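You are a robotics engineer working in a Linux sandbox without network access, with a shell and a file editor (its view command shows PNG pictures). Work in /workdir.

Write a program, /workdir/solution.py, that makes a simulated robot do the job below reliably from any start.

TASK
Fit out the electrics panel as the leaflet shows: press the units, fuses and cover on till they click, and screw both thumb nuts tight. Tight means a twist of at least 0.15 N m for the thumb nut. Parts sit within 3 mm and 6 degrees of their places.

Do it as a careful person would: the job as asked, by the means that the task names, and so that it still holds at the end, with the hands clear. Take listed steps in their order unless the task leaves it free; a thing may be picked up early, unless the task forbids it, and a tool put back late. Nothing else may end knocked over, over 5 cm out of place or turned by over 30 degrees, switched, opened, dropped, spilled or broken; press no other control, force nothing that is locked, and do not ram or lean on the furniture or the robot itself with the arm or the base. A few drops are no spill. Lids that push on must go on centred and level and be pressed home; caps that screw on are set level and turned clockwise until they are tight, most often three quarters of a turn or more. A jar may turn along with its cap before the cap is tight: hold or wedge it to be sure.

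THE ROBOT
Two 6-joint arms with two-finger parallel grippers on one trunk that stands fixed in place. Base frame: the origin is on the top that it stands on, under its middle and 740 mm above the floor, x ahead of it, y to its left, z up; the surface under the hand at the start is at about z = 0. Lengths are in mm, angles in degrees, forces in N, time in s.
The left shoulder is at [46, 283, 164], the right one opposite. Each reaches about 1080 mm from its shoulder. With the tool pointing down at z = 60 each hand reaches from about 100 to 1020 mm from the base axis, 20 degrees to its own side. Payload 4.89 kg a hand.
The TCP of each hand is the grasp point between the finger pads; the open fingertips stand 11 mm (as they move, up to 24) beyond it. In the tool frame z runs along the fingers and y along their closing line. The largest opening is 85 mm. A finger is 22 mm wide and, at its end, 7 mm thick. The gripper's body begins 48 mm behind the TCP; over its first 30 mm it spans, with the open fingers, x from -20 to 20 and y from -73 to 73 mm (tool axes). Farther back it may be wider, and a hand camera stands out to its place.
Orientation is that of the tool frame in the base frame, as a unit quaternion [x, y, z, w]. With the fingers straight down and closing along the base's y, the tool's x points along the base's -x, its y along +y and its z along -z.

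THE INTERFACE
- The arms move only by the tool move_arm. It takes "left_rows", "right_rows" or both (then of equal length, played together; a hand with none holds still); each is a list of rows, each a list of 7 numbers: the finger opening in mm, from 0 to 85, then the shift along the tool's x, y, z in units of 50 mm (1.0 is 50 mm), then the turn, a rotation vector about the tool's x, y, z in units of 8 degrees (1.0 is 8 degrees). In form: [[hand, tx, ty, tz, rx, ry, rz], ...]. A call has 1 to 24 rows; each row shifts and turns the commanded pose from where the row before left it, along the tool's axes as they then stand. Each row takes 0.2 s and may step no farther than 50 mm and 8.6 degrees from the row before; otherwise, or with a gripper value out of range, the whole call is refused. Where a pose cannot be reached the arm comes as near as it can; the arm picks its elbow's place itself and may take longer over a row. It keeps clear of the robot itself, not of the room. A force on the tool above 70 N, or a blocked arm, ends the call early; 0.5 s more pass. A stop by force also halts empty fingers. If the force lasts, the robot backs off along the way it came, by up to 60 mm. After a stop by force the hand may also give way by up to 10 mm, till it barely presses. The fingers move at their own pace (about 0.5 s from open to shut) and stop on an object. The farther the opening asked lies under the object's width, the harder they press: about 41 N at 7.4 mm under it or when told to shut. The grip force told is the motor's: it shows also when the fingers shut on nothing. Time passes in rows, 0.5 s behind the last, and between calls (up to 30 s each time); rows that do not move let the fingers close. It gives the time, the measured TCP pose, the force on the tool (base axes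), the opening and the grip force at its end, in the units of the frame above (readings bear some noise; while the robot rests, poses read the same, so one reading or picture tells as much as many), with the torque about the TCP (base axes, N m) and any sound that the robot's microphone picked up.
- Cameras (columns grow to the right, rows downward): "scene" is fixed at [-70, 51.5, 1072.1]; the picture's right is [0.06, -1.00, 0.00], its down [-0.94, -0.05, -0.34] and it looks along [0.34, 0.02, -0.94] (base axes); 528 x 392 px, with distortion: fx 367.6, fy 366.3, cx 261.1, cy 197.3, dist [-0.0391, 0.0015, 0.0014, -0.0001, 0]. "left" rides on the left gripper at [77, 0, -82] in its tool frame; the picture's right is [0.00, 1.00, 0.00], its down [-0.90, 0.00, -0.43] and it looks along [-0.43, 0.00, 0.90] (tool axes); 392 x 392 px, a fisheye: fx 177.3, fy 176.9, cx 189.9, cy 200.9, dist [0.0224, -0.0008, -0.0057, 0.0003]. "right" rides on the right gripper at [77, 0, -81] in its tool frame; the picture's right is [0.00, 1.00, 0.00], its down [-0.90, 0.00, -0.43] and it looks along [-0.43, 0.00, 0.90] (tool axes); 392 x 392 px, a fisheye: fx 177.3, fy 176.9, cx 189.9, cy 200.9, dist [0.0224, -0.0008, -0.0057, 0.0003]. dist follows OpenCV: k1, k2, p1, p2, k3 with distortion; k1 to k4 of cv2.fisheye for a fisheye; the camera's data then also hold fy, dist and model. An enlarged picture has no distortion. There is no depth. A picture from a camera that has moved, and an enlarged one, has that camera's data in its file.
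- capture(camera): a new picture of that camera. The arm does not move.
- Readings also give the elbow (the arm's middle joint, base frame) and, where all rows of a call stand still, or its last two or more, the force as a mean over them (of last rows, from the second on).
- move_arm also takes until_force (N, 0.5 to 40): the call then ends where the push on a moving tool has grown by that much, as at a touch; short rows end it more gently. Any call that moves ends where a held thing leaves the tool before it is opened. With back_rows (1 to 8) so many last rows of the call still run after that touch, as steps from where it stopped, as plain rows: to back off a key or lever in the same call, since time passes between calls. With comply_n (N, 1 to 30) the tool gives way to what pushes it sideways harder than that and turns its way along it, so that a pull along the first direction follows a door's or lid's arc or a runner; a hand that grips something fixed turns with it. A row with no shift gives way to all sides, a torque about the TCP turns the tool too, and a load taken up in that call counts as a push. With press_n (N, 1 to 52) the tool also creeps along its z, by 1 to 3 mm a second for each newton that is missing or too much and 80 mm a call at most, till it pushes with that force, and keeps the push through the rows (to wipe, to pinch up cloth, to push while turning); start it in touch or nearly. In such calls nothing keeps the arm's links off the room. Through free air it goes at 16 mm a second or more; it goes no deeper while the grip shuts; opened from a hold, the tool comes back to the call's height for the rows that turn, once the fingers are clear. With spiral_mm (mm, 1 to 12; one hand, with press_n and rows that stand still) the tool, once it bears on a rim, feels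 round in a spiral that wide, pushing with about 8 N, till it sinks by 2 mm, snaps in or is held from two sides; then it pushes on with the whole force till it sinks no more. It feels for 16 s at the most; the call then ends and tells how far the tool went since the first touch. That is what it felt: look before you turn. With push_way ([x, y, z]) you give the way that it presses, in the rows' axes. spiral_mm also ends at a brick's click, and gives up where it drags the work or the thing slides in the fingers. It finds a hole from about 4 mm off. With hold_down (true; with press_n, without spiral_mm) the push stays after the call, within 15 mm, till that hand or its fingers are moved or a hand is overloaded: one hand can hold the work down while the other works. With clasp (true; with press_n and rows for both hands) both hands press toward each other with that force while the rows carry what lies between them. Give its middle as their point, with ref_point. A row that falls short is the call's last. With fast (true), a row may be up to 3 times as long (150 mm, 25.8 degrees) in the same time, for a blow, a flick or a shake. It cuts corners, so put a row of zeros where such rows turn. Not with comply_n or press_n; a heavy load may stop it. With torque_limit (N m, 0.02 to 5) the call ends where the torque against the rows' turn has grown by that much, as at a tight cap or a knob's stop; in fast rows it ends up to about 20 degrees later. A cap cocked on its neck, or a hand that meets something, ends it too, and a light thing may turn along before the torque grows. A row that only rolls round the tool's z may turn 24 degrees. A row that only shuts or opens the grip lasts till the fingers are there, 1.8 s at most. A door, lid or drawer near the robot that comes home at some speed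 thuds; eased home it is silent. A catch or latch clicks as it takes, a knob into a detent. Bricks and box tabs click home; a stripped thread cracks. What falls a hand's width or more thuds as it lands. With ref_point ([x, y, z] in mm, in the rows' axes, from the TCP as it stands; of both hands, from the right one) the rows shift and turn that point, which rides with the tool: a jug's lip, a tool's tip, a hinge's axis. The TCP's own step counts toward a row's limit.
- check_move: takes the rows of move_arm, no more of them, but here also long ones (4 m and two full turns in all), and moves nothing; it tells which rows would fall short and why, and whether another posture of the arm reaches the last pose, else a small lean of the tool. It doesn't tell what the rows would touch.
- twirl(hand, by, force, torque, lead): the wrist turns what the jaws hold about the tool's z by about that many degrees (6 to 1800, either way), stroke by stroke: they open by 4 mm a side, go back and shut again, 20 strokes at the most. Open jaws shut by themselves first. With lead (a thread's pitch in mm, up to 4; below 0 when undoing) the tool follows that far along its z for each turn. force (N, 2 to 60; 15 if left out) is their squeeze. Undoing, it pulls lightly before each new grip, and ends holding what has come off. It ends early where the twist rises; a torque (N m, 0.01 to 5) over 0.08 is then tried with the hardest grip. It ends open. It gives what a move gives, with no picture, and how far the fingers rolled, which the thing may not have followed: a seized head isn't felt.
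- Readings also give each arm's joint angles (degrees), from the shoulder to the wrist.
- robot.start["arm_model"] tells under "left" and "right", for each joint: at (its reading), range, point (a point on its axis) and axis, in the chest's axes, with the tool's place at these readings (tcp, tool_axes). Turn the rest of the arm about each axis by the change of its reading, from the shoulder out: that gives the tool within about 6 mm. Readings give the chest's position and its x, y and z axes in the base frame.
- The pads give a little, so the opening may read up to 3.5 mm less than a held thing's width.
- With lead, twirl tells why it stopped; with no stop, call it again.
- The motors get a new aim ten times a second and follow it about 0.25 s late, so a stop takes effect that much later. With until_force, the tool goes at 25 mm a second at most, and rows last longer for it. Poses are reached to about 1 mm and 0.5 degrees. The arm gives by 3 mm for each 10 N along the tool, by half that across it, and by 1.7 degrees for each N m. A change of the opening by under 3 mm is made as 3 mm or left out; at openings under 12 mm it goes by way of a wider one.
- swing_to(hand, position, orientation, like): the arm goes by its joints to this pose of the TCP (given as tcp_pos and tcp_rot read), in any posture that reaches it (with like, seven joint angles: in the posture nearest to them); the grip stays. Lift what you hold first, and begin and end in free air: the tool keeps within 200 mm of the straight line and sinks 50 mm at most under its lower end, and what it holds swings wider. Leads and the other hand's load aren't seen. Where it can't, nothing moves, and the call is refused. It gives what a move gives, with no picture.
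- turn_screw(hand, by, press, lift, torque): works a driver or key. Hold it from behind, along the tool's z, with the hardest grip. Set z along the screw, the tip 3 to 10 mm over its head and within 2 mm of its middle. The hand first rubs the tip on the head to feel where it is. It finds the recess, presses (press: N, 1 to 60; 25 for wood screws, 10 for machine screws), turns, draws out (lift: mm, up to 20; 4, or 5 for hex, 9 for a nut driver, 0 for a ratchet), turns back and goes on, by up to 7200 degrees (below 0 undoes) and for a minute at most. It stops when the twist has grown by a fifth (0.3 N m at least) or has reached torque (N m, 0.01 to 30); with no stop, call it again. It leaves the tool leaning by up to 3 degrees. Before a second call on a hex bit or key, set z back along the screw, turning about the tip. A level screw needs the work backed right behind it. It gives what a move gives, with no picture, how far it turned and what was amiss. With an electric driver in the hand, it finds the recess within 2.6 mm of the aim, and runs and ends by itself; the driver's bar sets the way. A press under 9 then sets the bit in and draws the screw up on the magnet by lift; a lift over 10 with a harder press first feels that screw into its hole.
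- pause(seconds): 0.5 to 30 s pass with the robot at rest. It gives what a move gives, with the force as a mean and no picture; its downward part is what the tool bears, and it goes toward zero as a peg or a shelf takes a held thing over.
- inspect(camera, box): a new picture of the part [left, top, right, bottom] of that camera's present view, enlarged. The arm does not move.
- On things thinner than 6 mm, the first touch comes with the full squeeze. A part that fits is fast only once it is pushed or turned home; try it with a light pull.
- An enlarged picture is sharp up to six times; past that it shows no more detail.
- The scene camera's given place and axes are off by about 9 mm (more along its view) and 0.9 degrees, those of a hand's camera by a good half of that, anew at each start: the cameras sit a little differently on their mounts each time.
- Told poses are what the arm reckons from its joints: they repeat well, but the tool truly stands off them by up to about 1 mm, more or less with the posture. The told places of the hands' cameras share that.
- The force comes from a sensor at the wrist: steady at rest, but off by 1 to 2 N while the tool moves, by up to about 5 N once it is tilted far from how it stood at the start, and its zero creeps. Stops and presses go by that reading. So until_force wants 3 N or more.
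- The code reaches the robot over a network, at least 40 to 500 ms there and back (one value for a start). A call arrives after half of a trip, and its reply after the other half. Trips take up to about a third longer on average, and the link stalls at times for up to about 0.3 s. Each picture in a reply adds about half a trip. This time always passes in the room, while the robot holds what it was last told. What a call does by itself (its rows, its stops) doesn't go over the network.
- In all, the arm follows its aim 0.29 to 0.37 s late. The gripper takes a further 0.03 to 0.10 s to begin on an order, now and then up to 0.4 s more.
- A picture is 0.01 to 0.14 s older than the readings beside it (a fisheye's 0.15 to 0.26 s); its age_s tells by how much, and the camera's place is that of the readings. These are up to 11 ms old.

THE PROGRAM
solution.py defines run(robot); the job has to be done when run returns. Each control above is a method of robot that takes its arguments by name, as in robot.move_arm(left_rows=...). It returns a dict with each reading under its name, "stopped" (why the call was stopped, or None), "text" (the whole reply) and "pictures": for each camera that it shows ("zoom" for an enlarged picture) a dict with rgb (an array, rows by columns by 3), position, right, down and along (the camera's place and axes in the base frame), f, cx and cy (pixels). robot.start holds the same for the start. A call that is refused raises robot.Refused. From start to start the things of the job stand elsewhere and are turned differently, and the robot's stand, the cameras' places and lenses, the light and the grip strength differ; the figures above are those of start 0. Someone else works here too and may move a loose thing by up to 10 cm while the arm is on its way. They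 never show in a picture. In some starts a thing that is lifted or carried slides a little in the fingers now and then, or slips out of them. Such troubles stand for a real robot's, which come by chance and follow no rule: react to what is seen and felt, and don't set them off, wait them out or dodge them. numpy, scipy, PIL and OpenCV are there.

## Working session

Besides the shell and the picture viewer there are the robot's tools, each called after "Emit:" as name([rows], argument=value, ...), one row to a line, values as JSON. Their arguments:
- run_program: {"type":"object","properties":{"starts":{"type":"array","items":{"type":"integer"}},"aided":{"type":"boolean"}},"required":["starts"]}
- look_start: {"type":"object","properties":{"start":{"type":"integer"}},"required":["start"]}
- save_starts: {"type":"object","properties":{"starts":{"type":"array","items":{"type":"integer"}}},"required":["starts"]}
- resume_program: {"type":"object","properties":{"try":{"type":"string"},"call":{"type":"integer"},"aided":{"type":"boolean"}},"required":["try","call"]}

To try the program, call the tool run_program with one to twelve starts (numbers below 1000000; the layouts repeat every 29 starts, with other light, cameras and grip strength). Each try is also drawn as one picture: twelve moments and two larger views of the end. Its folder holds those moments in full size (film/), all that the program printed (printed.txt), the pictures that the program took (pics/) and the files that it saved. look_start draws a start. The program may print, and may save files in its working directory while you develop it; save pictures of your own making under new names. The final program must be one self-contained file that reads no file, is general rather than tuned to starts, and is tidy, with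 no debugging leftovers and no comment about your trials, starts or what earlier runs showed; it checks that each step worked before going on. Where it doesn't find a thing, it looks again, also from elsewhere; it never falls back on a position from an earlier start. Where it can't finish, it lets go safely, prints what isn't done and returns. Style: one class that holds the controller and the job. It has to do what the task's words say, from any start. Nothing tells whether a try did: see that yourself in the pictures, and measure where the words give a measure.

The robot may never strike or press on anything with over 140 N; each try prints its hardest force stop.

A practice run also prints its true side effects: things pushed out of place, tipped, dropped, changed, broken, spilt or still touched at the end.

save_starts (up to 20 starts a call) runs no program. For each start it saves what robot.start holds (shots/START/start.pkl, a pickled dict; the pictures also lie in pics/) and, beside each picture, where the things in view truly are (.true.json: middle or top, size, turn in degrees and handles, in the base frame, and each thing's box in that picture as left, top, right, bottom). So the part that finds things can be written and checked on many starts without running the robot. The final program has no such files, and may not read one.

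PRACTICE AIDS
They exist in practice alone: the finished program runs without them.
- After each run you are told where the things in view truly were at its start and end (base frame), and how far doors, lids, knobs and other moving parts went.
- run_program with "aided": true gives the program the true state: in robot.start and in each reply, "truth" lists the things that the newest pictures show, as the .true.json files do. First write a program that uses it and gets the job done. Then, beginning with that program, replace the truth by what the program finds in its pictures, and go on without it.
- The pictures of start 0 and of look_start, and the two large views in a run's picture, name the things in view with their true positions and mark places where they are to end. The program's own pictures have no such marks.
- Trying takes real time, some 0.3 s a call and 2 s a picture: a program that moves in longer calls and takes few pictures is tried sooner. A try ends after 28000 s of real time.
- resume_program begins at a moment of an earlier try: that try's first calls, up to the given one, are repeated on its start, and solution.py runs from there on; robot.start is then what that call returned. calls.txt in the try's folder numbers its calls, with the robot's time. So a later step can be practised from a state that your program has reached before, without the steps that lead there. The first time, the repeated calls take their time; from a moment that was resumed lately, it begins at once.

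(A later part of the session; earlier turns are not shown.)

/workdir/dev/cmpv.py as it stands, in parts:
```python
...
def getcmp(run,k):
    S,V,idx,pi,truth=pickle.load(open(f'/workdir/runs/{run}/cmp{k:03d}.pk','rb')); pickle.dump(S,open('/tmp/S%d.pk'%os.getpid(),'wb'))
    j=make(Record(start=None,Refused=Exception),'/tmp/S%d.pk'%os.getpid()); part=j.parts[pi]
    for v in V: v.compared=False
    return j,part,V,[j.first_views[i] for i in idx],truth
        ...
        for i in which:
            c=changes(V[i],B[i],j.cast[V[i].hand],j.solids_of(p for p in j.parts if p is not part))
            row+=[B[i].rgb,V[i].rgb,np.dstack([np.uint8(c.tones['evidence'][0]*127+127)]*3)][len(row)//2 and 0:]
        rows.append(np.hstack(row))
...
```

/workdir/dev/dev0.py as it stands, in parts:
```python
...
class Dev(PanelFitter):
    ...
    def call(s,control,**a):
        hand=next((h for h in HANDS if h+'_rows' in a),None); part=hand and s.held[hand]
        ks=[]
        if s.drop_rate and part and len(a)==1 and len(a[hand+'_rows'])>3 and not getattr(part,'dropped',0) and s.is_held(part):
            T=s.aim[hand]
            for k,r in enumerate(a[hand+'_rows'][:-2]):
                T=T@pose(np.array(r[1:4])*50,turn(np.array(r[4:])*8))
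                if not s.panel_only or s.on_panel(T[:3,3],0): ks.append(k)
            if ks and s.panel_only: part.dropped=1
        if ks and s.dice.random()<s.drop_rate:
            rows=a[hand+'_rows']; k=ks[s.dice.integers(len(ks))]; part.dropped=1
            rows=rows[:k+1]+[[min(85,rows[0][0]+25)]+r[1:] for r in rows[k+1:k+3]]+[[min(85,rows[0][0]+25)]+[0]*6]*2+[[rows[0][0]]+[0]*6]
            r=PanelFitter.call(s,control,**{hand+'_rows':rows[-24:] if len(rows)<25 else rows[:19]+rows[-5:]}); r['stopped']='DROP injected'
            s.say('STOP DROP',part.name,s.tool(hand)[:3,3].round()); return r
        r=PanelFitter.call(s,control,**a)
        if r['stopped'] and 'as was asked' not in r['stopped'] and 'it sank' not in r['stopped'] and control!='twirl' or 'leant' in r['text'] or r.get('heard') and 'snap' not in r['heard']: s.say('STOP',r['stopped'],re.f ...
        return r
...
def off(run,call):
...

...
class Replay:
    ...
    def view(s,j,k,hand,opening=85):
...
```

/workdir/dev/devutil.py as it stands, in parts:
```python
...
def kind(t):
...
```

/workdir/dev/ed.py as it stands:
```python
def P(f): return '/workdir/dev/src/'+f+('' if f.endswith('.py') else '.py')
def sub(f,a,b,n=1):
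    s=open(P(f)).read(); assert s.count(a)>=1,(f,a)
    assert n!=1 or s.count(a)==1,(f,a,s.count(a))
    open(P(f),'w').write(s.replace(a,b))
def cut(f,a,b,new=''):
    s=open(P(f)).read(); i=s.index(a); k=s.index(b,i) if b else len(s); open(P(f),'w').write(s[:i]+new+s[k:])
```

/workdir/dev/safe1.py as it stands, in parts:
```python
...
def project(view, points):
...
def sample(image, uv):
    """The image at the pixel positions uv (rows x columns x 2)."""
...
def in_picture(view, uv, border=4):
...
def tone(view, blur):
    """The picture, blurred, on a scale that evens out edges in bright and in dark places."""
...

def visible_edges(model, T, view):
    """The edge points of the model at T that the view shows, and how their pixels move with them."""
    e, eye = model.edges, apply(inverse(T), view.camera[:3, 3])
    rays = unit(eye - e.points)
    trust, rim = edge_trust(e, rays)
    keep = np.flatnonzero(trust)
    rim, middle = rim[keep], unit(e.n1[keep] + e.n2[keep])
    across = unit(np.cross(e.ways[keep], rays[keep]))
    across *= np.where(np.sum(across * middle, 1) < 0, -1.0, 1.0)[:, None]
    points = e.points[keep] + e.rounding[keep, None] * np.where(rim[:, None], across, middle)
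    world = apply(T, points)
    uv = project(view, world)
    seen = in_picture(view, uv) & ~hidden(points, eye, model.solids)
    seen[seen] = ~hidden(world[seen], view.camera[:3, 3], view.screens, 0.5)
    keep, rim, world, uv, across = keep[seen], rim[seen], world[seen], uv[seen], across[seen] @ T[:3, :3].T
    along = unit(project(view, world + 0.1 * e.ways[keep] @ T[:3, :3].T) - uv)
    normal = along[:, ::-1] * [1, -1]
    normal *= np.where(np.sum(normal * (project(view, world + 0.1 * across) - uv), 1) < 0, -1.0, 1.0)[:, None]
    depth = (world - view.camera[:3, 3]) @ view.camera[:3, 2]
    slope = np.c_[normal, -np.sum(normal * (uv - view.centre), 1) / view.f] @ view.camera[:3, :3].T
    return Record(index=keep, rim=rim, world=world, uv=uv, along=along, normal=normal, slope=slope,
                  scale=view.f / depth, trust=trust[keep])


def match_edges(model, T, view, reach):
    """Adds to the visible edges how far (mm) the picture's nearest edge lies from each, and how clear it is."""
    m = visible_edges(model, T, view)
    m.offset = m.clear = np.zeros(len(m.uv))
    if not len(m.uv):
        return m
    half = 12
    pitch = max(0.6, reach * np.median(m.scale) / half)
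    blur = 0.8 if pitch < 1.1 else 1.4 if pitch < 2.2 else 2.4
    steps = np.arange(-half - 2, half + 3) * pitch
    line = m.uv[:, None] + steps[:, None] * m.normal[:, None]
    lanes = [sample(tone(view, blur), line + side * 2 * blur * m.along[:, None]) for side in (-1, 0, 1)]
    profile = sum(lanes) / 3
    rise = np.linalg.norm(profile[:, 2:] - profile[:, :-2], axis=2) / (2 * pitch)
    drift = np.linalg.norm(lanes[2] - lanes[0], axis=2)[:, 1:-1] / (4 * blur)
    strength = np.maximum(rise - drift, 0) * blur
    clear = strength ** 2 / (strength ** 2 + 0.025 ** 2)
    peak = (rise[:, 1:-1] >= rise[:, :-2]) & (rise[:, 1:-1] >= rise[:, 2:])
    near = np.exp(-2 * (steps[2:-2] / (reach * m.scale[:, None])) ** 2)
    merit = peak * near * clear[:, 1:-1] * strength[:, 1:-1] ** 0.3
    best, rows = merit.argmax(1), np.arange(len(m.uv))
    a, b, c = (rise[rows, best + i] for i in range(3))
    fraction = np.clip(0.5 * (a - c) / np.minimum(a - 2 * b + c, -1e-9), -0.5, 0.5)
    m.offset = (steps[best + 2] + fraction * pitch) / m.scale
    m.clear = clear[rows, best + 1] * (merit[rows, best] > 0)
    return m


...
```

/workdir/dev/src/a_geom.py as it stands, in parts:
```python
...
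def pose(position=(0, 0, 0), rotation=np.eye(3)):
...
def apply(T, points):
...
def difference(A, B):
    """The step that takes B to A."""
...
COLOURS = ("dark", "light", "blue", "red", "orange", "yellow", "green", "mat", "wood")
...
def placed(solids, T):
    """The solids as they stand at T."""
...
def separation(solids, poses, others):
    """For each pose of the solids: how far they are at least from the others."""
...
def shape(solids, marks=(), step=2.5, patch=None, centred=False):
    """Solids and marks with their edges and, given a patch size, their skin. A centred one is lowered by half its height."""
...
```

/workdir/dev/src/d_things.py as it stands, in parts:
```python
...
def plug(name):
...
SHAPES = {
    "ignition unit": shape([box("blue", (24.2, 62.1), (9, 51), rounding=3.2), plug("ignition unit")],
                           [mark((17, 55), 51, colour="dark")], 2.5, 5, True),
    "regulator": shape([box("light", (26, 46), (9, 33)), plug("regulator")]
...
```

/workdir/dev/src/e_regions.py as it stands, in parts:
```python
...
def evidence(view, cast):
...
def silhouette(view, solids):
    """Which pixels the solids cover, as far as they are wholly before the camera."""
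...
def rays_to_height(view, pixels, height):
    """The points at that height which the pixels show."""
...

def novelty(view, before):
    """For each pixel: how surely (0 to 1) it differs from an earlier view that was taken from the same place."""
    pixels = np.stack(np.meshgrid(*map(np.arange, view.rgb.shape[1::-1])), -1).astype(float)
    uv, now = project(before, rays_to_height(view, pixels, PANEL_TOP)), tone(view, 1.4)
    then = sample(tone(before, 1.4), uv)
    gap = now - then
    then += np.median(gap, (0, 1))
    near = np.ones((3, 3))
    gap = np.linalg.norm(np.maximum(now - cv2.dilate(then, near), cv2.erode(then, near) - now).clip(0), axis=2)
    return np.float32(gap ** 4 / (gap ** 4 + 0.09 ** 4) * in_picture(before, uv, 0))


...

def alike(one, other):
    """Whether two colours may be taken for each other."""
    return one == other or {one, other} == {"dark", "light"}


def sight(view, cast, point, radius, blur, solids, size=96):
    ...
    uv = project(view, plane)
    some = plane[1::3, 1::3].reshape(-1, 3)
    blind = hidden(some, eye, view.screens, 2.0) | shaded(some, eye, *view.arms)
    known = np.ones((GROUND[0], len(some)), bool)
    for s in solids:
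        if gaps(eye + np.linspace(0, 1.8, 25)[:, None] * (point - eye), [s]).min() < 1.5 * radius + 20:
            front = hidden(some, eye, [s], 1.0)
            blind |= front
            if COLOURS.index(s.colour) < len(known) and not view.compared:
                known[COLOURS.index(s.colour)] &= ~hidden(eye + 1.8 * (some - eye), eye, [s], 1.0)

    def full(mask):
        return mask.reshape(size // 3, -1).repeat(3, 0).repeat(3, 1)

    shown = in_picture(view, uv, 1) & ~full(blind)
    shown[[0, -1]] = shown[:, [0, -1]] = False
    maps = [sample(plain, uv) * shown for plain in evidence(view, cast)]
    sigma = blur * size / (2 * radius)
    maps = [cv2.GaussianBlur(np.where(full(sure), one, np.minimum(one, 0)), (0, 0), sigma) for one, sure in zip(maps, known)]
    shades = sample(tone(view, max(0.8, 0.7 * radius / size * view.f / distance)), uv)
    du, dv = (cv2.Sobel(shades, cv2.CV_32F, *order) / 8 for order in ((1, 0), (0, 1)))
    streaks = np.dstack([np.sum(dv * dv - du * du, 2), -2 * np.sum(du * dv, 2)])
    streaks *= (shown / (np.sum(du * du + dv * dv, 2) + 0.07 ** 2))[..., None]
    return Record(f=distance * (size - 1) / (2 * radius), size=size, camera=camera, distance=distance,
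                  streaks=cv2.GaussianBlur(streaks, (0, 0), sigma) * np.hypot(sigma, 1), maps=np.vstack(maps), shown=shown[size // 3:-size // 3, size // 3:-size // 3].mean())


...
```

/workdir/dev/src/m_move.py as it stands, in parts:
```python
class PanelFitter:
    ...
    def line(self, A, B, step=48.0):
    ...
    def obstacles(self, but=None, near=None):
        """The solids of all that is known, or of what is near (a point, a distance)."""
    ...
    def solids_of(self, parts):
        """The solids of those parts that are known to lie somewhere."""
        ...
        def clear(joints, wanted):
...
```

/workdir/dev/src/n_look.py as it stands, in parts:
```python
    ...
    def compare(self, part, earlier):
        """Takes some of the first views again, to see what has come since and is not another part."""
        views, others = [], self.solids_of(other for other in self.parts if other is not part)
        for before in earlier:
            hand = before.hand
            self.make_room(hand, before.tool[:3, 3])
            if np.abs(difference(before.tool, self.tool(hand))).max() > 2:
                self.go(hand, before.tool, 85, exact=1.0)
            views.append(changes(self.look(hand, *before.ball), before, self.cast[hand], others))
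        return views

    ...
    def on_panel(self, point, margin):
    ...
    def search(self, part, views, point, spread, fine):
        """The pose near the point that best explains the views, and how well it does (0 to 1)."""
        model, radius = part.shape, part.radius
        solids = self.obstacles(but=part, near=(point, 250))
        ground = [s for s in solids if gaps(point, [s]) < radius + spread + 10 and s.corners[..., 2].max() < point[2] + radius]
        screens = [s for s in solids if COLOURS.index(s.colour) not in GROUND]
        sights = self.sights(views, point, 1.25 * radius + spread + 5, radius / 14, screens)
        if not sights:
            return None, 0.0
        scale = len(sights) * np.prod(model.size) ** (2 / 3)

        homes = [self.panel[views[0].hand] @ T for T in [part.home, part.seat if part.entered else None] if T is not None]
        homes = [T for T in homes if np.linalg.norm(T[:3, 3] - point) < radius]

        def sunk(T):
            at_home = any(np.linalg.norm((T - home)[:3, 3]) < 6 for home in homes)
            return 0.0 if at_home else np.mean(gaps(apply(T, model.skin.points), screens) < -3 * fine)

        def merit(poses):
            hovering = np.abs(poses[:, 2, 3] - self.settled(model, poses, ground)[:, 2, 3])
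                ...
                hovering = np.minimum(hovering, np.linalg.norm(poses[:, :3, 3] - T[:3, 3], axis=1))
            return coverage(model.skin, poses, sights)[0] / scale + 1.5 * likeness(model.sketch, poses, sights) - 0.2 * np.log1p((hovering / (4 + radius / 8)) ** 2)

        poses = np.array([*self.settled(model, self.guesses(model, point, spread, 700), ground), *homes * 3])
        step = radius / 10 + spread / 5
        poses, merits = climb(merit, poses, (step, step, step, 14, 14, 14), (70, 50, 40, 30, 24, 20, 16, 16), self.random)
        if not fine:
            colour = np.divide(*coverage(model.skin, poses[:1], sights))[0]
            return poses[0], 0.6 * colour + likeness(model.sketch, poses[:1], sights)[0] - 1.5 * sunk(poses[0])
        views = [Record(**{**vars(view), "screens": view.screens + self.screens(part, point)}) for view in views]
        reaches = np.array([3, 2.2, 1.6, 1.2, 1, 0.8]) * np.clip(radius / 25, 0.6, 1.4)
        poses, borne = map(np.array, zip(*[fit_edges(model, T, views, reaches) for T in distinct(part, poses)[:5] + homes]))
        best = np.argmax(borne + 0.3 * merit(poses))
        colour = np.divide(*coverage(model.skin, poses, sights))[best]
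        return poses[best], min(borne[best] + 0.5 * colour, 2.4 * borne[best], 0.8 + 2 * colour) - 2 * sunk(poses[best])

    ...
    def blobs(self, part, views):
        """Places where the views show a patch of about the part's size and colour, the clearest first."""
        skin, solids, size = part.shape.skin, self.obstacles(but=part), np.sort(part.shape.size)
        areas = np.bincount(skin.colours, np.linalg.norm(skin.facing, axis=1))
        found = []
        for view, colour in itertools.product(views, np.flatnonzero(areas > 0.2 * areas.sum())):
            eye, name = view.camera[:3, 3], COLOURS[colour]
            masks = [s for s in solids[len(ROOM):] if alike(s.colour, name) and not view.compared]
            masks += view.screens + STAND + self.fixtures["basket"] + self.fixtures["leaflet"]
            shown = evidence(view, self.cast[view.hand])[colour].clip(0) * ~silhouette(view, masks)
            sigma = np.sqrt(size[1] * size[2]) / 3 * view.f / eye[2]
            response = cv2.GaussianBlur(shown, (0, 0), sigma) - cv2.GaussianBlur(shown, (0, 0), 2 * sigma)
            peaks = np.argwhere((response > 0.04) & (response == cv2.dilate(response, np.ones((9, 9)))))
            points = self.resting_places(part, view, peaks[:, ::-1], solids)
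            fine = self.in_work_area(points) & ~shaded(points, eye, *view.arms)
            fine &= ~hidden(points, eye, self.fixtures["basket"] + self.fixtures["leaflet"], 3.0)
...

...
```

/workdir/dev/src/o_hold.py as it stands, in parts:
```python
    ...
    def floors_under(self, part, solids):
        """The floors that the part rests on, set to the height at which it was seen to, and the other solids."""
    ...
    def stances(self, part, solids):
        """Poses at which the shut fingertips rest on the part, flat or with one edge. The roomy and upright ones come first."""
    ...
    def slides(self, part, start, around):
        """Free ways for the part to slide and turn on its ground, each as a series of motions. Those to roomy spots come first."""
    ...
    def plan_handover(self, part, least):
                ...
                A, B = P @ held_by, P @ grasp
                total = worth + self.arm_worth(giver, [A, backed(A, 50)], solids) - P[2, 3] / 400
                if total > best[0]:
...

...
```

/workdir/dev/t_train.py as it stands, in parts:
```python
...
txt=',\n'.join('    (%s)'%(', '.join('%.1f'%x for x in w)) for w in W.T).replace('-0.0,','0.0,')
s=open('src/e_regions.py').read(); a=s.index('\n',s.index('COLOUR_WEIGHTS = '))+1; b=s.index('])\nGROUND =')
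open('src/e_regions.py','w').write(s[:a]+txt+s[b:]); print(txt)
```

View /tmp/a.png

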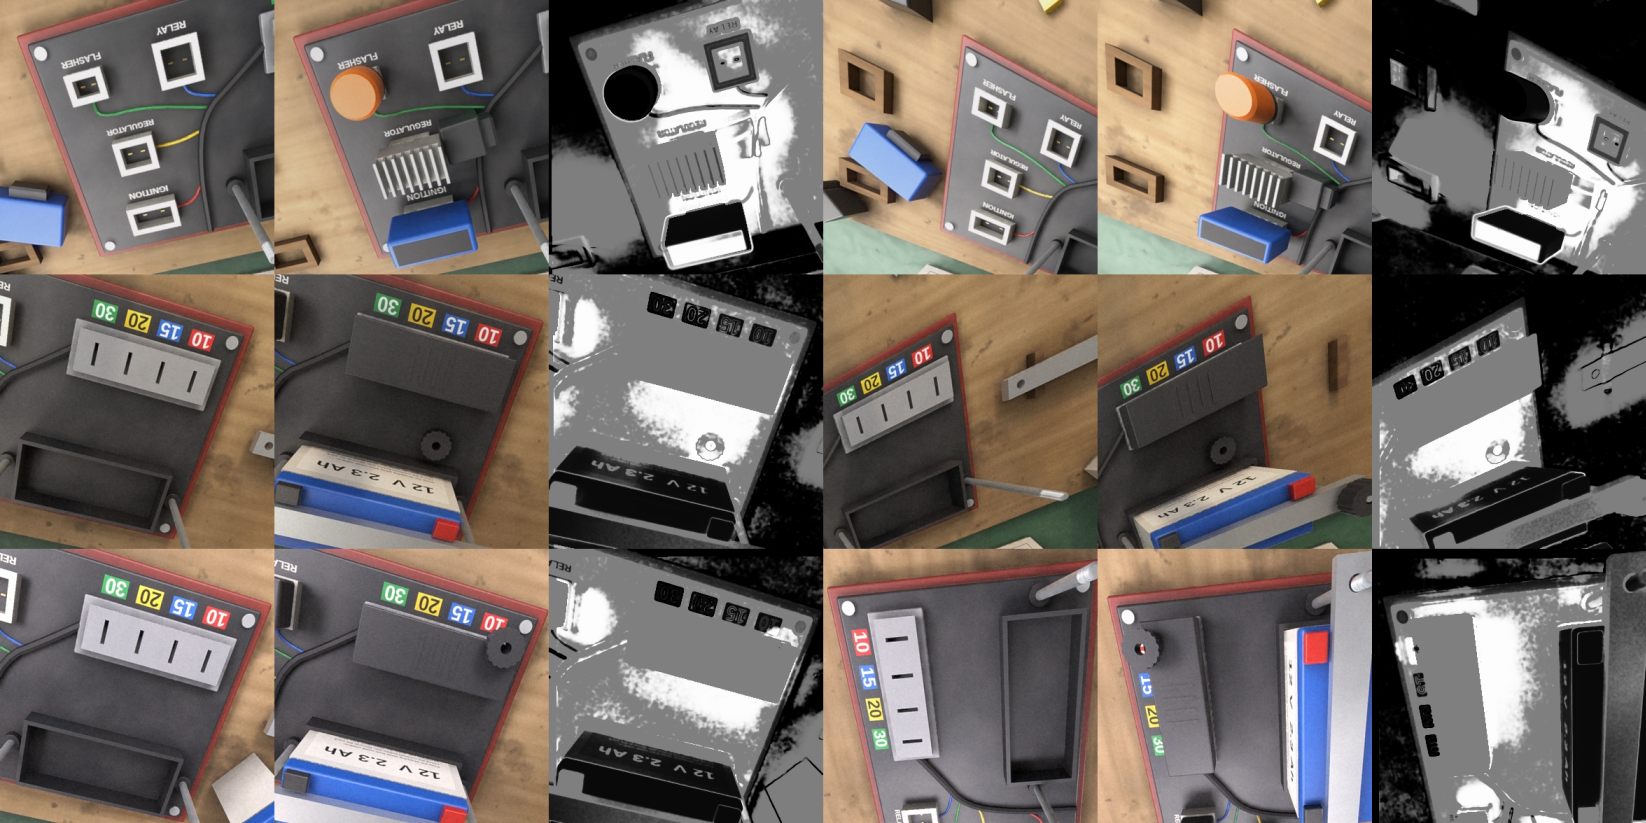

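```bash
cd /workdir/dev; grep -n -A32 "^def shape(" src/a_geom.py | cut -d- -f2- | head -50; python - <<'EOF'
from ed import *
cut('e_regions','def novelty(','def alike(','''def steepness(view):
    return np.sqrt(sum(np.sum(cv2.Sobel(tone(view, 0.8), cv2.CV_32F, *order) ** 2, 2) for order in ((1, 0), (0, 1)))) / 8


def dotted(view, points, width):
    """Which pixels lie round the points, within the width (mm)."""
    mask, uv = np.zeros(view.rgb.shape[:2], np.uint8), project(view, points)
    for u, v in uv[in_picture(view, uv, -8)].round().astype(int):
        cv2.circle(mask, (int(u), int(v)), round(width * view.f / view.camera[2, 3] * 1.2), 1, -1)
    return mask > 0


def changes(view, before, cast, parts):
    """The view, in which only those colours and edges count that are not the parts' and have come since the earlier view."""
    pixels = np.stack(np.meshgrid(*map(np.arange, view.rgb.shape[1::-1])), -1).astype(float)
    uv = project(before, rays_to_height(view, pixels, PANEL_TOP))
    now, then = evidence(view, cast), np.array([cv2.dilate(sample(one, uv), np.ones((5, 5))) for one in evidence(before, cast)])
    steep = steepness(view)
    fresh = (2 - 2.6 * cv2.dilate(sample(steepness(before), uv), np.ones((3, 3))) / (steep + 0.004)).clip(0, 1)
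    for part in parts:
        skin = part.shape.skin
        for colour in set(skin.colours):
            then[colour, dotted(view, apply(part.pose, skin.points[skin.colours == colour]), 3.5)] = 1
        m = visible_edges(part.shape, part.pose, view)
        ticks = np.linspace(-2, 2, 5)[:, None, None] * part.shape.edges.ways[m.index] @ part.pose[:3, :3].T
        fresh[dotted(view, (m.world + ticks).reshape(-1, 3), 1.4)] = 0
        printed = silhouette(view, [s for s in placed(part.shape.solids, part.pose) if s.colour == "light"])
        fresh[printed], then[COLOURS.index("dark"), printed] = 0, 0.5
    edges = cv2.GaussianBlur(fresh * steep ** 4 / (steep ** 4 + 0.03 ** 4), (0, 0), 3)
    maps = np.minimum(now, 0) + np.maximum((now - then) / 2, 1.5 * edges * now).clip(0, 1)
    before.tones.clear()
    return Record(**{**vars(view), "tones": {"evidence": maps}, "fresh": fresh})


''')
sub('e_regions','and not view.compared:','and view.fresh is None:')
sub('e_regions','''    streaks *= (shown /''','''    streaks *= (shown * freshness(view, uv) /''')
sub('b_edge','''def visible_edges''','''def freshness(view, uv):
    """How far the edges at these pixels count: in a view that was compared with an earlier one, only new ones do."""
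    return 1.0 if view.fresh is None else sample(view.fresh, uv)


def visible_edges''')
sub('b_edge','''    clear = strength ** 2 / (strength ** 2 + 0.025 ** 2)
''','''    clear = strength ** 2 / (strength ** 2 + 0.025 ** 2) * freshness(view, line[:, 1:-1])
''')
sub('m_move','compared=False','fresh=None')
sub('n_look','and not view.compared]','and view.fresh is None]')
sub('n_look','''self.solids_of(other for other in self.parts if other is not part)''','''[other for other in self.parts if other is not part and other.pose is not None]''')
EOF
sed -i 's/v.compared=False/v.fresh=None/' t_spot2.py cmpv.py; sed -i 's/j.solids_of(p for p in j.parts if p is not part)/[p for p in j.parts if p is not part and p.pose is not None]/; s/row+=\[B\[i\].rgb,V\[i\].rgb,/row+=[np.dstack([np.uint8((c.fresh*steepness(c)*3000).clip(0,255))]*3),V[i].rgb,/' cmpv.py
sed -i 's/^    for v in V: v.fresh=None/    for v in V+j.first_views: v.fresh=None/' cmpv.py
python cmpv.py "[('046_start17',39,(2,4)),('046_start15',120,(3,5)),('046_start22',126,(3,7))]"
```

```text
273:def shape(solids, marks=(), step=2.5, patch=None, centred=False):
    """Solids and marks with their edges and, given a patch size, their skin. A centred one is lowered by half its height."""
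    if centred:
        lowering = pose(-Z * max(s.corners[..., 2].max() + s.rounding for s in solids) / 2)
        solids = placed(solids, lowering)
        marks = [Record(**{**vars(m), "corners": apply(lowering, m.corners)}) for m in marks]
    edges = edges_of(solids, marks, step)
    hull = np.vstack([s.corners.reshape(-1, 3) + s.rounding * way for s in solids for way in (*np.eye(3), *-np.eye(3))])
    return Record(solids=list(solids), edges=edges, skin=patch and skin_of(solids, marks, patch),
                  sketch=patch and sketch_of(solids, marks, patch),
                  hull=np.unique(hull.round(2), axis=0), size=np.ptp(hull, axis=0))
```

View /tmp/a.png

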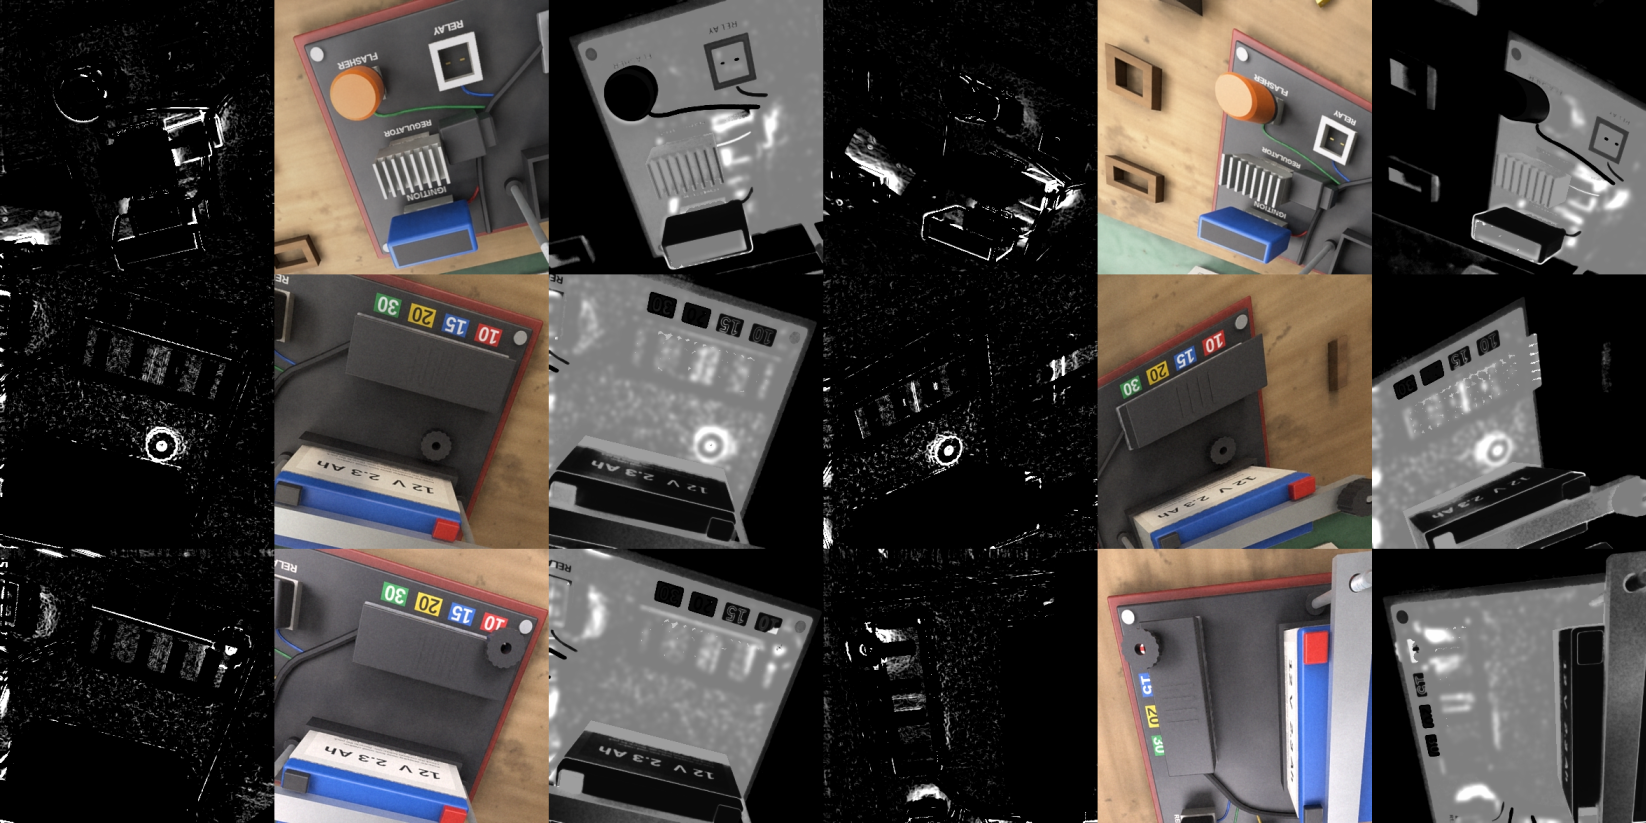

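```bash
cd /workdir/dev; python - <<'EOF'
from ed import *
cut('e_regions','''    for part in parts:
        skin''','''    edges = cv2''','''    for part in sorted(parts, key=lambda part: apply(part.pose, part.shape.hull)[:, 2].max()):
        skin, solids, m = part.shape.skin, placed(part.shape.solids, part.pose), visible_edges(part.shape, part.pose, view)
        for colour in set(skin.colours):
            then[colour, dotted(view, apply(part.pose, skin.points[skin.colours == colour]), 3.5)] = 1
        printed = silhouette(view, [s for s in solids if s.colour == "light"])
        fresh[silhouette(view, solids)], fresh[printed], then[COLOURS.index("dark"), printed] = 1, 0, 0.5
        ticks = np.linspace(-2, 2, 5)[:, None, None] * part.shape.edges.ways[m.index] @ part.pose[:3, :3].T
        fresh[dotted(view, (m.world + ticks).reshape(-1, 3), 1.4)] = 0
''')
EOF
cat > t_cmp.py <<'EOF'
from cmpv import *
np.set_printoptions(precision=0)
for run in sys.argv[1:]:
    log=open(f'/workdir/runs/{run}/log.txt').read().split('\n')
    for i,l in enumerate(log):
        if not ('STOP DROP' in l or 'left the tool' in l and 'STOP' in l): continue
        ks=[re.search(r'compared 8 cmp(\d+)',x) for x in log[i:i+4]]; ks=[int(k[1]) for k in ks if k]
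        if not ks: continue
        j,part,V,B,truth=getcmp(run,ks[0]); t0=time.time()
        C=[changes(v,b,j.cast[v.hand],[p for p in j.parts if p is not part and p.pose is not None]) for v,b in zip(V,B)]
        ts=[np.array(t['centre']) for t in truth if kind(t)==part.name]; err=lambda p:min(np.linalg.norm(p-t) for t in ts)
        out=[]
        for pt in j.blobs(part,C)[:5]:
            T,q=j.search(part,C,pt,3+part.radius/4,False)
            if T is None: continue
            F,f=j.search(part,C,T[:3,3],6,True) if q>.15 else (T,0)
            out.append(f"{'*' if err(F[:3,3])<part.radius*.5 else ''}{err(F[:3,3]):.0f}:{q:.2f}/{f:.2f}")
        print(run[4:],ks[0],part.name,ts[-1],'  '.join(out),flush=True)
EOF
(python t_cmp.py 046_start6 046_start9 046_start11 046_start15 046_start17 > /tmp/o1 2>&1 &  python t_cmp.py 046_start18 046_start20 046_start22 > /tmp/o2 2>&1; wait); cat /tmp/o1 /tmp/o2
```

```text
start6 12 regulator [ 344. -235.   40.] *8:0.47/0.24  *3:0.27/0.36  145:-0.12/0.00  88:-0.06/0.00
start9 12 regulator [ 332. -241.   25.] *16:0.59/0.41  130:0.06/0.00
start9 80 green fuse [182. 110.  15.] 
start9 111 clamp bar [342.  98.  82.] *1:0.26/0.66  129:0.32/-0.02  87:0.20/0.19  126:0.00/0.00
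start11 4 ignition unit [ 336. -100.   56.] *1:0.86/0.79  134:-0.16/0.00  *1:0.38/0.73  *1:0.73/0.79  29:0.01/0.00
start11 25 flasher [406.  36.  54.] *1:0.59/0.85  *1:0.80/0.85  *1:0.71/0.85  129:-0.01/0.00  153:-1.07/0.00
start11 39 relay [210.  -4.  26.] *6:0.39/0.47  157:0.06/0.00  149:-0.01/0.00  180:0.10/0.00  134:-0.02/0.00
start15 20 flasher [  76. -122.   15.] 295:0.01/0.00  311:-0.01/0.00  270:-0.03/0.00  428:-0.04/0.00  363:-0.07/0.00
start15 44 red fuse [247.  49.  15.] *2:0.49/0.69  234:-1.28/0.00  102:-0.08/0.00  192:-0.07/0.00  230:-0.10/0.00
start15 73 yellow fuse [365. -51.  35.] *2:1.08/0.78
start15 120 thumb nut [369.  48.  39.] 115:-0.43/0.00  142:0.05/0.00  *2:0.81/0.85  62:-0.19/0.00  104:-0.01/0.00
start17 12 regulator [320.  31.  59.] *1:0.21/0.48  *1:0.21/0.49  186:-0.04/0.00  252:-0.00/0.00
start17 25 flasher [414.  24.  54.] *1:0.76/0.90  263:-0.04/0.00  332:0.00/0.00  *1:0.89/0.90  122:0.06/0.00
start17 39 relay [360. -88.  46.] *1:0.31/0.42  *1:0.49/0.50  58:0.14/0.00  *1:0.30/0.50  243:-0.24/0.00
start18 4 ignition unit [ 356. -217.   34.] *3:0.48/0.63  211:-0.15/0.00  183:-0.16/0.00  134:-0.07/0.00  *10:0.37/0.60
start18 16 regulator [223. 185.  34.] 
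start18 28 flasher [347. -53.  47.] *1:0.81/0.93  74:-0.02/0.00  *11:0.27/0.55  *1:0.16/0.91  *1:0.57/0.92
start18 55 red fuse [241.  89.  15.] 11:0.47/0.74
start18 95 green fuse [375.  39.  35.] *1:0.87/0.78
start18 107 green fuse [411. -24.  35.] *1:0.65/0.73
start18 117 green fuse [ 175. -103.    3.] 
start18 130 cover [ 281. -145.   54.] *12:0.02/0.00  43:0.21/0.36  190:0.01/0.00  *17:-0.12/0.00  110:0.05/0.00
start18 164 thumb nut [311. -42.  39.] 84:-0.09/0.00  *4:0.71/0.45  *2:-0.60/0.00  25:0.45/0.26  67:-0.04/0.00
start20 5 ignition unit [ 349. -203.   36.] *1:0.75/0.98  *1:0.82/0.99  *2:0.32/0.77  356:-0.00/0.00  183:-0.06/0.00
start20 21 regulator [ 366. -220.   25.] *0:0.52/0.72  84:0.22/0.48  132:-0.63/0.00
start20 59 red fuse [308. 224.  15.] *2:0.97/0.66  236:-0.15/0.00
Traceback (most recent call last):
  File "/workdir/dev/t_cmp.py", line 17, in <module>
    out.append(f"{'*' if err(F[:3,3])<part.radius*.5 else ''}{err(F[:3,3]):.0f}:{q:.2f}/{f:.2f}")
                             ~^^^^^^
TypeError: 'NoneType' object is not subscriptable
```

```bash
cd /workdir/dev; python - <<'EOF'
from ed import *
sub('n_look','''        scale = len(sights) * np.prod(model.size) ** (2 / 3)

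''','''        scale, allowance = len(sights) * np.prod(model.size) ** (2 / 3), 0.0 if views[0].fresh is None else 0.18
''')
sub('n_look','- 1.5 * sunk(poses[0])','- 1.5 * sunk(poses[0]) + allowance')
sub('n_look','- 2 * sunk(poses[best])','- 2 * sunk(poses[best]) + allowance')
EOF
cd ../runs; for s in 15 22; do echo == $s; awk '/DROP thumb/{f=1} f' 046_start$s/log.txt | grep -v -E "saved|compared|TROUBLE.*made out|spot" | cut -c1-130 | tail -16; done; echo == 9;  awk '/DROP clamp/{f=1} f' 046_start9/log.txt | grep -v -E "saved|compared|TROUBLE" | cut -c1-130 | head -12; echo == 20;  awk '/DROP batt/{f=1} f' 046_start20/log.txt | grep -v -E "compared|TROUBLE" | cut -c1-130 | head -12
```

```text
== 15
[1179 2184s] plan left False -5.99 23 [  9.1  17.8 -10.7] [ 1.9 -0.  -9.8] 279
[1181 2186s] pre thumb nut left b0.32 [ 1.9 -0.3  0. ] [ 0. -0.  0.] err [  47.8 -163.6   55.1] tilt 100.9/0 v147
[1182 2188s] TROUBLE RuntimeError('it is no longer where it was') | advance pick take 
[1191 2201s] exam thumb nut left q0.57 [ 417. -119.   99.] err [  48.  -167.4   59.9] tilt 106.7/0 v149
[1194 2209s] plan left False -4.77 23 [ 15.7  -0.3 -14.9] [ -0.  -0. -10.] 306
[1196 2211s] pre thumb nut left b0.40 [ 0.7  3.3 -0. ] [-0. -0.  0.] err [  47.4 -164.1   60. ] tilt 106.7/0 v150
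[1199 2215s] close_on off [ 1.1 -0.4 -0.3  0.2  0.  -0. ] F [-0.6 -0.6  2.1] M [0.1, -0.04, 0.05] op 32.3 []
[1203 2220s] TROUBLE RuntimeError('the fingers did not shut on it') | advance pick take close_on 
[1213 2234s] exam thumb nut left q0.52 [ 416. -118.   99.] err [  47.1 -166.    59.6] tilt 56.9/0 v152
[1216 2245s] plan left False -5.74 23 [ 10.6 -17.  -10.7] [ 5.4  0.7 -8.4] 218
[1218 2246s] pre thumb nut left b0.27 [1.3 0.3 0. ] [-0.  -0.   0.1] err [  48.2 -166.2   60.3] tilt 56.9/0 v153
[1219 2248s] TROUBLE RuntimeError('it is no longer where it was') | advance pick take 
[1231 2274s] exam thumb nut left q0.48 [ 416. -120.   98.] err [  47.4 -168.1   59.1] tilt 56.6/0 v155
[1234 2285s] plan left False -6.29 23 [10.5 15.  10.4] [ 4.2  0.5 -9.1] 247
[1236 2286s] pre thumb nut left b0.19 [ 2.2 -2.   0. ] [-0.  -0.   0.1] err [  49.1 -165.9   60. ] tilt 56.6/0 v156
[1237 2288s] TROUBLE RuntimeError('it is no longer where it was') | advance pick take 
== 22
[1078 1996s] exam thumb nut right q0.53 [ 416. -135.   97.] err [ 117.1 -199.4   25.9] tilt 107.8/0 v137
[1097 2030s] exam thumb nut right q0.15 [ 425. -134.  101.] err [ 125.6 -197.9   29.6] tilt 61.9/0 v139
[1115 2063s] exam thumb nut right q0.02 [ 419. -122.   95.] err [ 119.6 -185.7   23.7] tilt 112.9/0 v141
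[1135 2098s] exam thumb nut right q0.37 [ 400. -141.   44.] err [ 101.  -205.   -27.5] tilt 73.9/0 v144
[1159 2143s] exam thumb nut left q0.22 [348.  54.  41.] err [ 49.3  -9.9 -29.6] tilt 27.5/0 v147
[1180 2187s] exam thumb nut right q0.17 [324. -61.  43.] err [  25.3 -124.9  -28. ] tilt 49.1/0 v149
[1272 2349s] exam thumb nut right q0.36 [376. -94.  44.] err [  76.7 -157.9  -27. ] tilt 57.8/0 v153
[1296 2396s] exam thumb nut left q0.44 [ 417. -136.   97.] err [ 117.8 -199.6   26. ] tilt 51.8/0 v156
[1319 2439s] exam thumb nut right q0.51 [ 414. -128.   98.] err [ 115.3 -192.2   27.3] tilt 57.3/0 v159
[1322 2450s] plan right False -6.33 23 [-13.5   9.5  12.7] [-2.1 -0.2 -9.8] 300
[1324 2452s] pre thumb nut right b0.30 [-0.8 -0.7 -0. ] [-0.   0.   0.1] err [ 116.1 -192.8   27.1] tilt 57.3/0 v160
[1325 2454s] TROUBLE RuntimeError('it is no longer where it was') | advance pick take 
[1337 2473s] exam thumb nut right q0.57 [ 415. -130.   99.] err [ 116.2 -193.7   27.9] tilt 107.4/0 v162
[1340 2483s] plan right False -4.86 23 [ 10.6 -17.  -10.7] [ 3.  -0.  -9.5] 249
[1342 2485s] pre thumb nut right b0.17 [ 2.  -0.1  0. ] [-0. -0. -0.] err [ 114.3 -193.8   27.3] tilt 107.4/0 v163
[1343 2487s] TROUBLE RuntimeError('it is no longer where it was') | advance pick take 
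== 9
[865 1512s] STOP DROP clamp bar [364.  10. 201.]
[880 1534s] spot clamp bar 0.85 [401.3 158.9  14.9] err 108
[887 1551s] exam clamp bar NONE
[899 1566s] spot clamp bar 0.46 [395.3 148.1  24.6] err 93
[905 1577s] exam clamp bar NONE
[917 1592s] spot clamp bar 0.37 [402.1 149.7  23.6] err 98
[925 1610s] exam clamp bar right q0.14 [446. 139.  89.] err [104.   40.8   7.1] tilt 90.1/56 v114
[941 1636s] spot clamp bar NONE
[948 1651s] spot clamp bar NONE
[1007 1728s] spot clamp bar NONE
[1034 1768s] spot clamp bar NONE
[1063 1811s] spot clamp bar NONE
== 20
[855 1781s] STOP DROP battery [429.  62. 278.]
[855 1781s] saved 
[870 1801s] spot battery NONE
[876 1817s] spot battery 0.43 [509.5 -30.7  42.1] err 11
[876 1817s] saved 
[888 1854s] exam battery right q0.70 [516. -30.  31.] err [ 0.6  0.9 -0.6] tilt 102.2/103 v110
[888 1854s] saved 
[894 1875s] exam battery right q0.71 [515. -30.  31.] err [ 0.2  1.3 -0.9] tilt 101.9/103 v111
[894 1875s] saved 
[900 1890s] exam battery right q0.70 [515. -30.  32.] err [ 0.3  0.6 -0.4] tilt 102.2/103 v112
[900 1890s] saved 
[906 1907s] exam battery right q0.69 [515. -30.  31.] err [ 0.3  1.3 -0.6] tilt 102.0/103 v113
```

```bash
cd /workdir/dev; python - <<'EOF'
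from ed import *
sub('d_things','''plug("ignition unit")],
''','''plug("ignition unit"), box("dark", (17, 55), (48, 50))],
''')
EOF
cd ../runs; grep -v -E "saved|compared|TROUBLE|miss" 046_start18/log.txt | grep -B7 -A2 "left the tool" | cut -c1-175; grep -v -E "saved|compared|TROUBLE|miss" 046_start22/log.txt | grep -B6 -A1 "left the tool" | cut -c1-175
```

```text
[275 516s] held flasher left b0.75 [-0.6 -0.2 -0.3] [ 0.  -0.2 -0.3] err [ 1.1 -1.3  0.5] tilt 90.5/90 v27
[276 524s] STOP DROP flasher [385.  -9. 209.]
[291 548s] spot flasher 1.0 [348.1 -53.4  47.4] err 1
[300 569s] exam flasher right q1.18 [348. -54.  48.] err [ 0.6 -0.8  0.9] tilt 90.4/90 v30
[303 577s] plan right False -2.76 30 [19.4 -2.3 -0.2] [  0.   -0.1 -10. ] 303
[305 579s] pre flasher right b0.80 [-0.3  0.8 -0. ] [ 0.  -0.1 -0. ] err [ 1.4 -0.6  0.9] tilt 90.4/90 v31
[308 584s] close_on off [ 0.3 -0.5 -0.3 -0.1  0.2 -0.1] F [0.2 0.  0.8] M [-0.02, 0.03, 0.0] op 36.1 []
[312 589s] STOP stopped in row 1 (right hand): the held thing left the tool; the commanded pose is now the measured one [] None ['pick', 'take', 'measure_held', 'rest']
[313 589s] held flasher right b0.14 [0.4 0.  0.4] [0.  0.2 0. ] err [ 13.4 -10.4  45.8] tilt 90.2/180 v32
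[329 620s] spot flasher 0.74 [332.9 -45.8  53.7] err 3
--
[442 865s] pressed off [-1.2  0.3  0.1  0.4 -0.7 -0.3] F [-1.6  1.8  8.6] M [-0.14, 0.0, 0.01] op 28.0 ['the left tool went since the first touch: [-0.8, -0.1, -1.1]', 'heard:
[444 868s] ----- red fuse
[452 880s] exam red fuse left q1.11 [233.  37.  15.] err [0.9 0.2 0.4] tilt 87.1/87 v52
[455 884s] plan left False -5.6 19 [  0.  -23.   -6.3] [  0.1  -0.5 -10. ] 213
[457 886s] pre red fuse left b0.77 [-0.1  0.1  0. ] [0. 0. 0.] err [1.  0.1 0.4] tilt 87.1/87 v53
[460 892s] close_on off [-1.  -0.3 -2.3 -0.2 -0.   0.4] F [-0.7  0.6  1.2] M [-0.07, -0.13, 0.01] op 33.3 ['the force on the tool changed by as much as was asked']
[466 899s] held red fuse left b0.67 [-0.1 -0.  -0.2] [ 0.1  1.2 -0.1] err [ 0.9 -0.1  1. ] tilt 88.8/88 v54
[467 902s] STOP stopped in row 3 (left hand): the held thing left the tool; the commanded pose is now the measured one [] None ['advance', 'put_down', 'go', 'travel']
[480 921s] spot red fuse 0.39 [412.  -91.7  42.4] err 250
[491 945s] exam red fuse right q0.27 [418. -91.  43.] err [ 176.9 -180.    28.1] tilt 95.6/87 v57
--
[898 1793s] close_on off [ 0.7 -0.3 -2.4 -0.3  0.2 -0.3] F [-1.4  1.3  2.3] M [-0.15, -0.19, 0.04] op 33.3 ['the force on the tool changed by as much as was asked']
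[904 1800s] held green fuse left b0.81 [-0.3 -0.   0.1] [ 0.1  0.4 -0.2] err [-0.3  0.2  1. ] tilt 88.3/87 v103
[916 1826s] exam green fuse left q1.10 [441. 188.  14.] err [ 0.2 -0.3 -0.6] tilt 87.6/87 v104
[919 1832s] plan left False -4.53 19 [  0.  -23.   -8.3] [  0.1  -0.4 -10. ] 277
[921 1833s] pre green fuse left b0.78 [-0.4  0.8 -0. ] [ 0.  0. -0.] err [ 1.1 -0.7 -0.6] tilt 87.6/87 v105
[924 1839s] close_on off [ 0.3 -0.1 -1.3 -0.   0.  -0.4] F [-0.6  1.4  1.6] M [-0.19, -0.11, 0.02] op 32.8 ['the force on the tool changed by as much as was asked']
[930 1846s] held green fuse left b0.69 [-0.2 -0.1 -0.6] [ 0.   0.3 -0.1] err [ 0.8 -0.9  0.3] tilt 87.9/87 v106
[931 1851s] STOP stopped in row 10 (left hand): the held thing left the tool; the commanded pose is now the measured one [] thud ['advance', 'hand_over', 'go', 'travel']
[945 1872s] spot green fuse 0.73 [410.9 -24.8  35.2] err 1
[956 1896s] exam green fuse right q0.87 [411. -25.  36.] err [ 0.4 -0.9  0.9] tilt 86.3/87 v109
--
[981 1974s] dragged off [ 0.6  0.1 -1.1 -0.1  0.2  0.2] F [ 1.1 -1.1  5.7] M [-0.09, 0.06, -0.01] op 0.0 []
[993 1993s] exam green fuse right q0.83 [405.  -8.  36.] err [ 0.7 -0.7  0.7] tilt 87.1/87 v113
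[996 2001s] plan right False -7.53 19 [ 0.  23.8  9.8] [ 2.  -0.5 -9.8] 369
[998 2003s] pre green fuse right b0.85 [-0.   1.3 -0. ] [-0.  -0.   0.1] err [ 0.2 -1.8  0.7] tilt 87.1/87 v114
[1001 2009s] close_on off [ 0.5 -1.6 -2.  -0.3  0.3 -0.2] F [1.2 0.5 0.9] M [-0.14, 0.19, -0.03] op 28.0 ['the force on the tool changed by as much as was asked']
[1007 2016s] held green fuse right b0.82 [-0.7  0.2 -0.5] [ 0.2 -0.4 -0.3] err [ 0.4 -1.5  1.4] tilt 87.1/86 v115
[1012 2037s] held green fuse right b0.70 [-0.7 -0.   3.9] [ 0.1  7.5 -0.1] err [ 1.1 -1.7  0.1] tilt 103.9/104 v116
[1015 2048s] STOP stopped in row 2 (right hand): the held thing left the tool; the commanded pose is now the measured one [] thud ['advance', 'hand_over', 'go', 'travel']
[1030 2071s] spot green fuse NONE
[1036 2086s] spot green fuse 0.79 [ 175.8 -103.3    3.2] err 1
[538 1039s] exam clamp bar left q1.04 [349. 216.  27.] err [ 0.9 -1.4  1.2] tilt 176.7/0 v64
[538 1039s] exam yellow fuse left q1.07 [307. 218.  16.] err [ 1.2 -1.9  1. ] tilt 87.4/87 v65
[541 1047s] plan left False -4.87 19 [  0.  -23.   -8.3] [ -0.5   0.  -10. ] 147
[543 1049s] pre yellow fuse left b0.88 [ 0.5  1.8 -0. ] [-0. -0. -0.] err [ 0.9 -0.1  1. ] tilt 87.4/87 v66
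[546 1055s] close_on off [ 0.3 -0.5 -2.5 -0.3 -0.2  0. ] F [ 0.2 -0.6  1.1] M [0.09, -0.04, -0.03] op 33.2 ['the force on the tool changed by as much as was asked']
[552 1062s] held yellow fuse left b0.82 [-0.1 -0.  -0.3] [-0.1 -0.2  0.1] err [0.4 0.6 1.4] tilt 87.3/87 v67
[553 1066s] STOP stopped in row 11 (left hand): the held thing left the tool; the commanded pose is now the measured one [] None ['advance', 'hand_over', 'go', 'travel']
[567 1082s] spot yellow fuse 1.07 [355.4  56.5  42.9] err 1
[576 1102s] exam yellow fuse left q0.73 [355.  56.  38.] err [ 0.3 -1.1 -3.9] tilt 3.4/180 v70
[579 1110s] plan left True -1.44 6 [-2.3  0.  24.9] [ 2.1 -0.2 -9.8] 287
[581 1112s] pre yellow fuse left b0.63 [ 1.   0.5 -0. ] [0. 0. 0.] err [ 1.3 -1.4 -3.7] tilt 3.4/180 v71
[584 1117s] close_on off [-0.   0.7  0.3  0.4 -0.2  0.3] F [-0.9 -1.   0.2] M [0.12, -0.15, 0.05] op 20.0 []
[587 1121s] STOP stopped in row 1 (left hand): the held thing left the tool; the commanded pose is now the measured one [] None ['pick', 'take', 'slide', 'travel']
[601 1142s] spot yellow fuse 0.93 [351.7  57.2  41.5] err 1
```

```bash
cd /workdir/dev; python - <<'EOF'
from ed import *
sub('o_hold','''solids) - P[2, 3] / 400''','''solids) - P[2, 3] / 400 - 0.4 * self.on_panel(P[:3, 3], 25)''')
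EOF
python -c "
import cv2; a=cv2.imread('/workdir/runs/046_start20/v110_exam.jpg'); cv2.imwrite('/tmp/a.png',cv2.resize(a,None,fx=.55,fy=.55,interpolation=cv2.INTER_AREA))"
```

```text
(no output)
```

View /tmp/a.png

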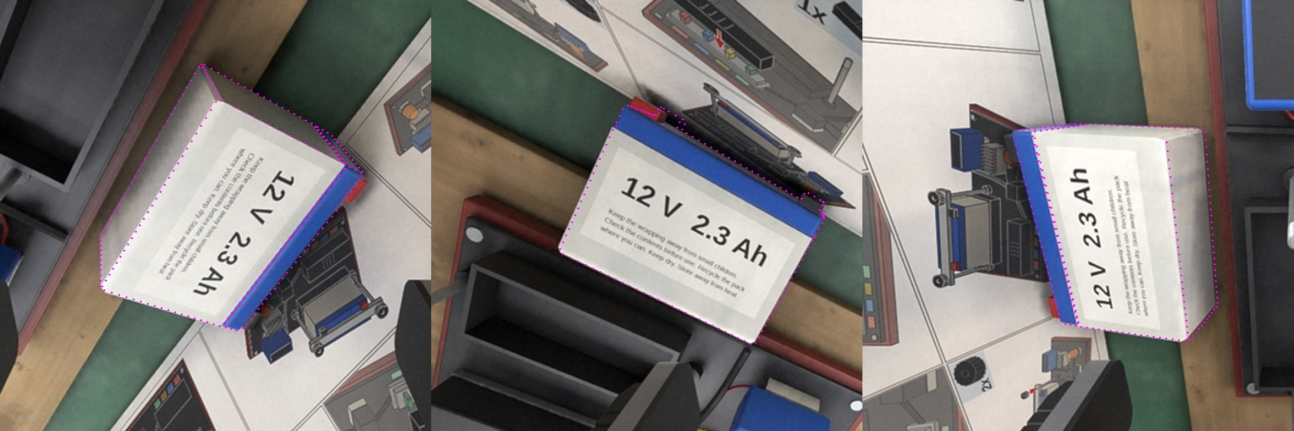

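```bash
cd /workdir/dev; sed -i 's/j.first_views=pickle.load(open(S\[.first_file.\],.rb.)) if S.get(.first_file.) else \[\]/&\n    for v in j.first_views: v.fresh=None/' dev0.py; python - <<'EOF'
from dev0 import *
j=off('046_start20',894); b=j.parts[9]; print(b.pose.round(2))
around=sum(j.floors_under(b,j.obstacles(but=b,near=(b.pose[:3,3],450))),[])
print([(s.colour,round(float(separation(b.shape.solids,b.pose[None],[s])[0]),1)) for s in around if separation(b.shape.solids,b.pose[None],[s])[0]<25])
t0=time.time(); S=j.slides(b,b.pose,around); st=j.stances(b,around); print(len(S),len(st),time.time()-t0)
for m in S[:12]: print(difference(m[-1]@b.pose,b.pose),end='')
EOF
```

```text
[[  0.2  -0.    1.  515.2]
 [ -0.   -1.   -0.  -29.7]
 [  1.    0.   -0.2  31.1]
 [  0.    0.    0.    1. ]]
[('mat', 0.0), ('red', 6.6), ('dark', 10.6), ('wood', -0.8), ('light', -15.1)]
0 120 2.6017580032348633
```

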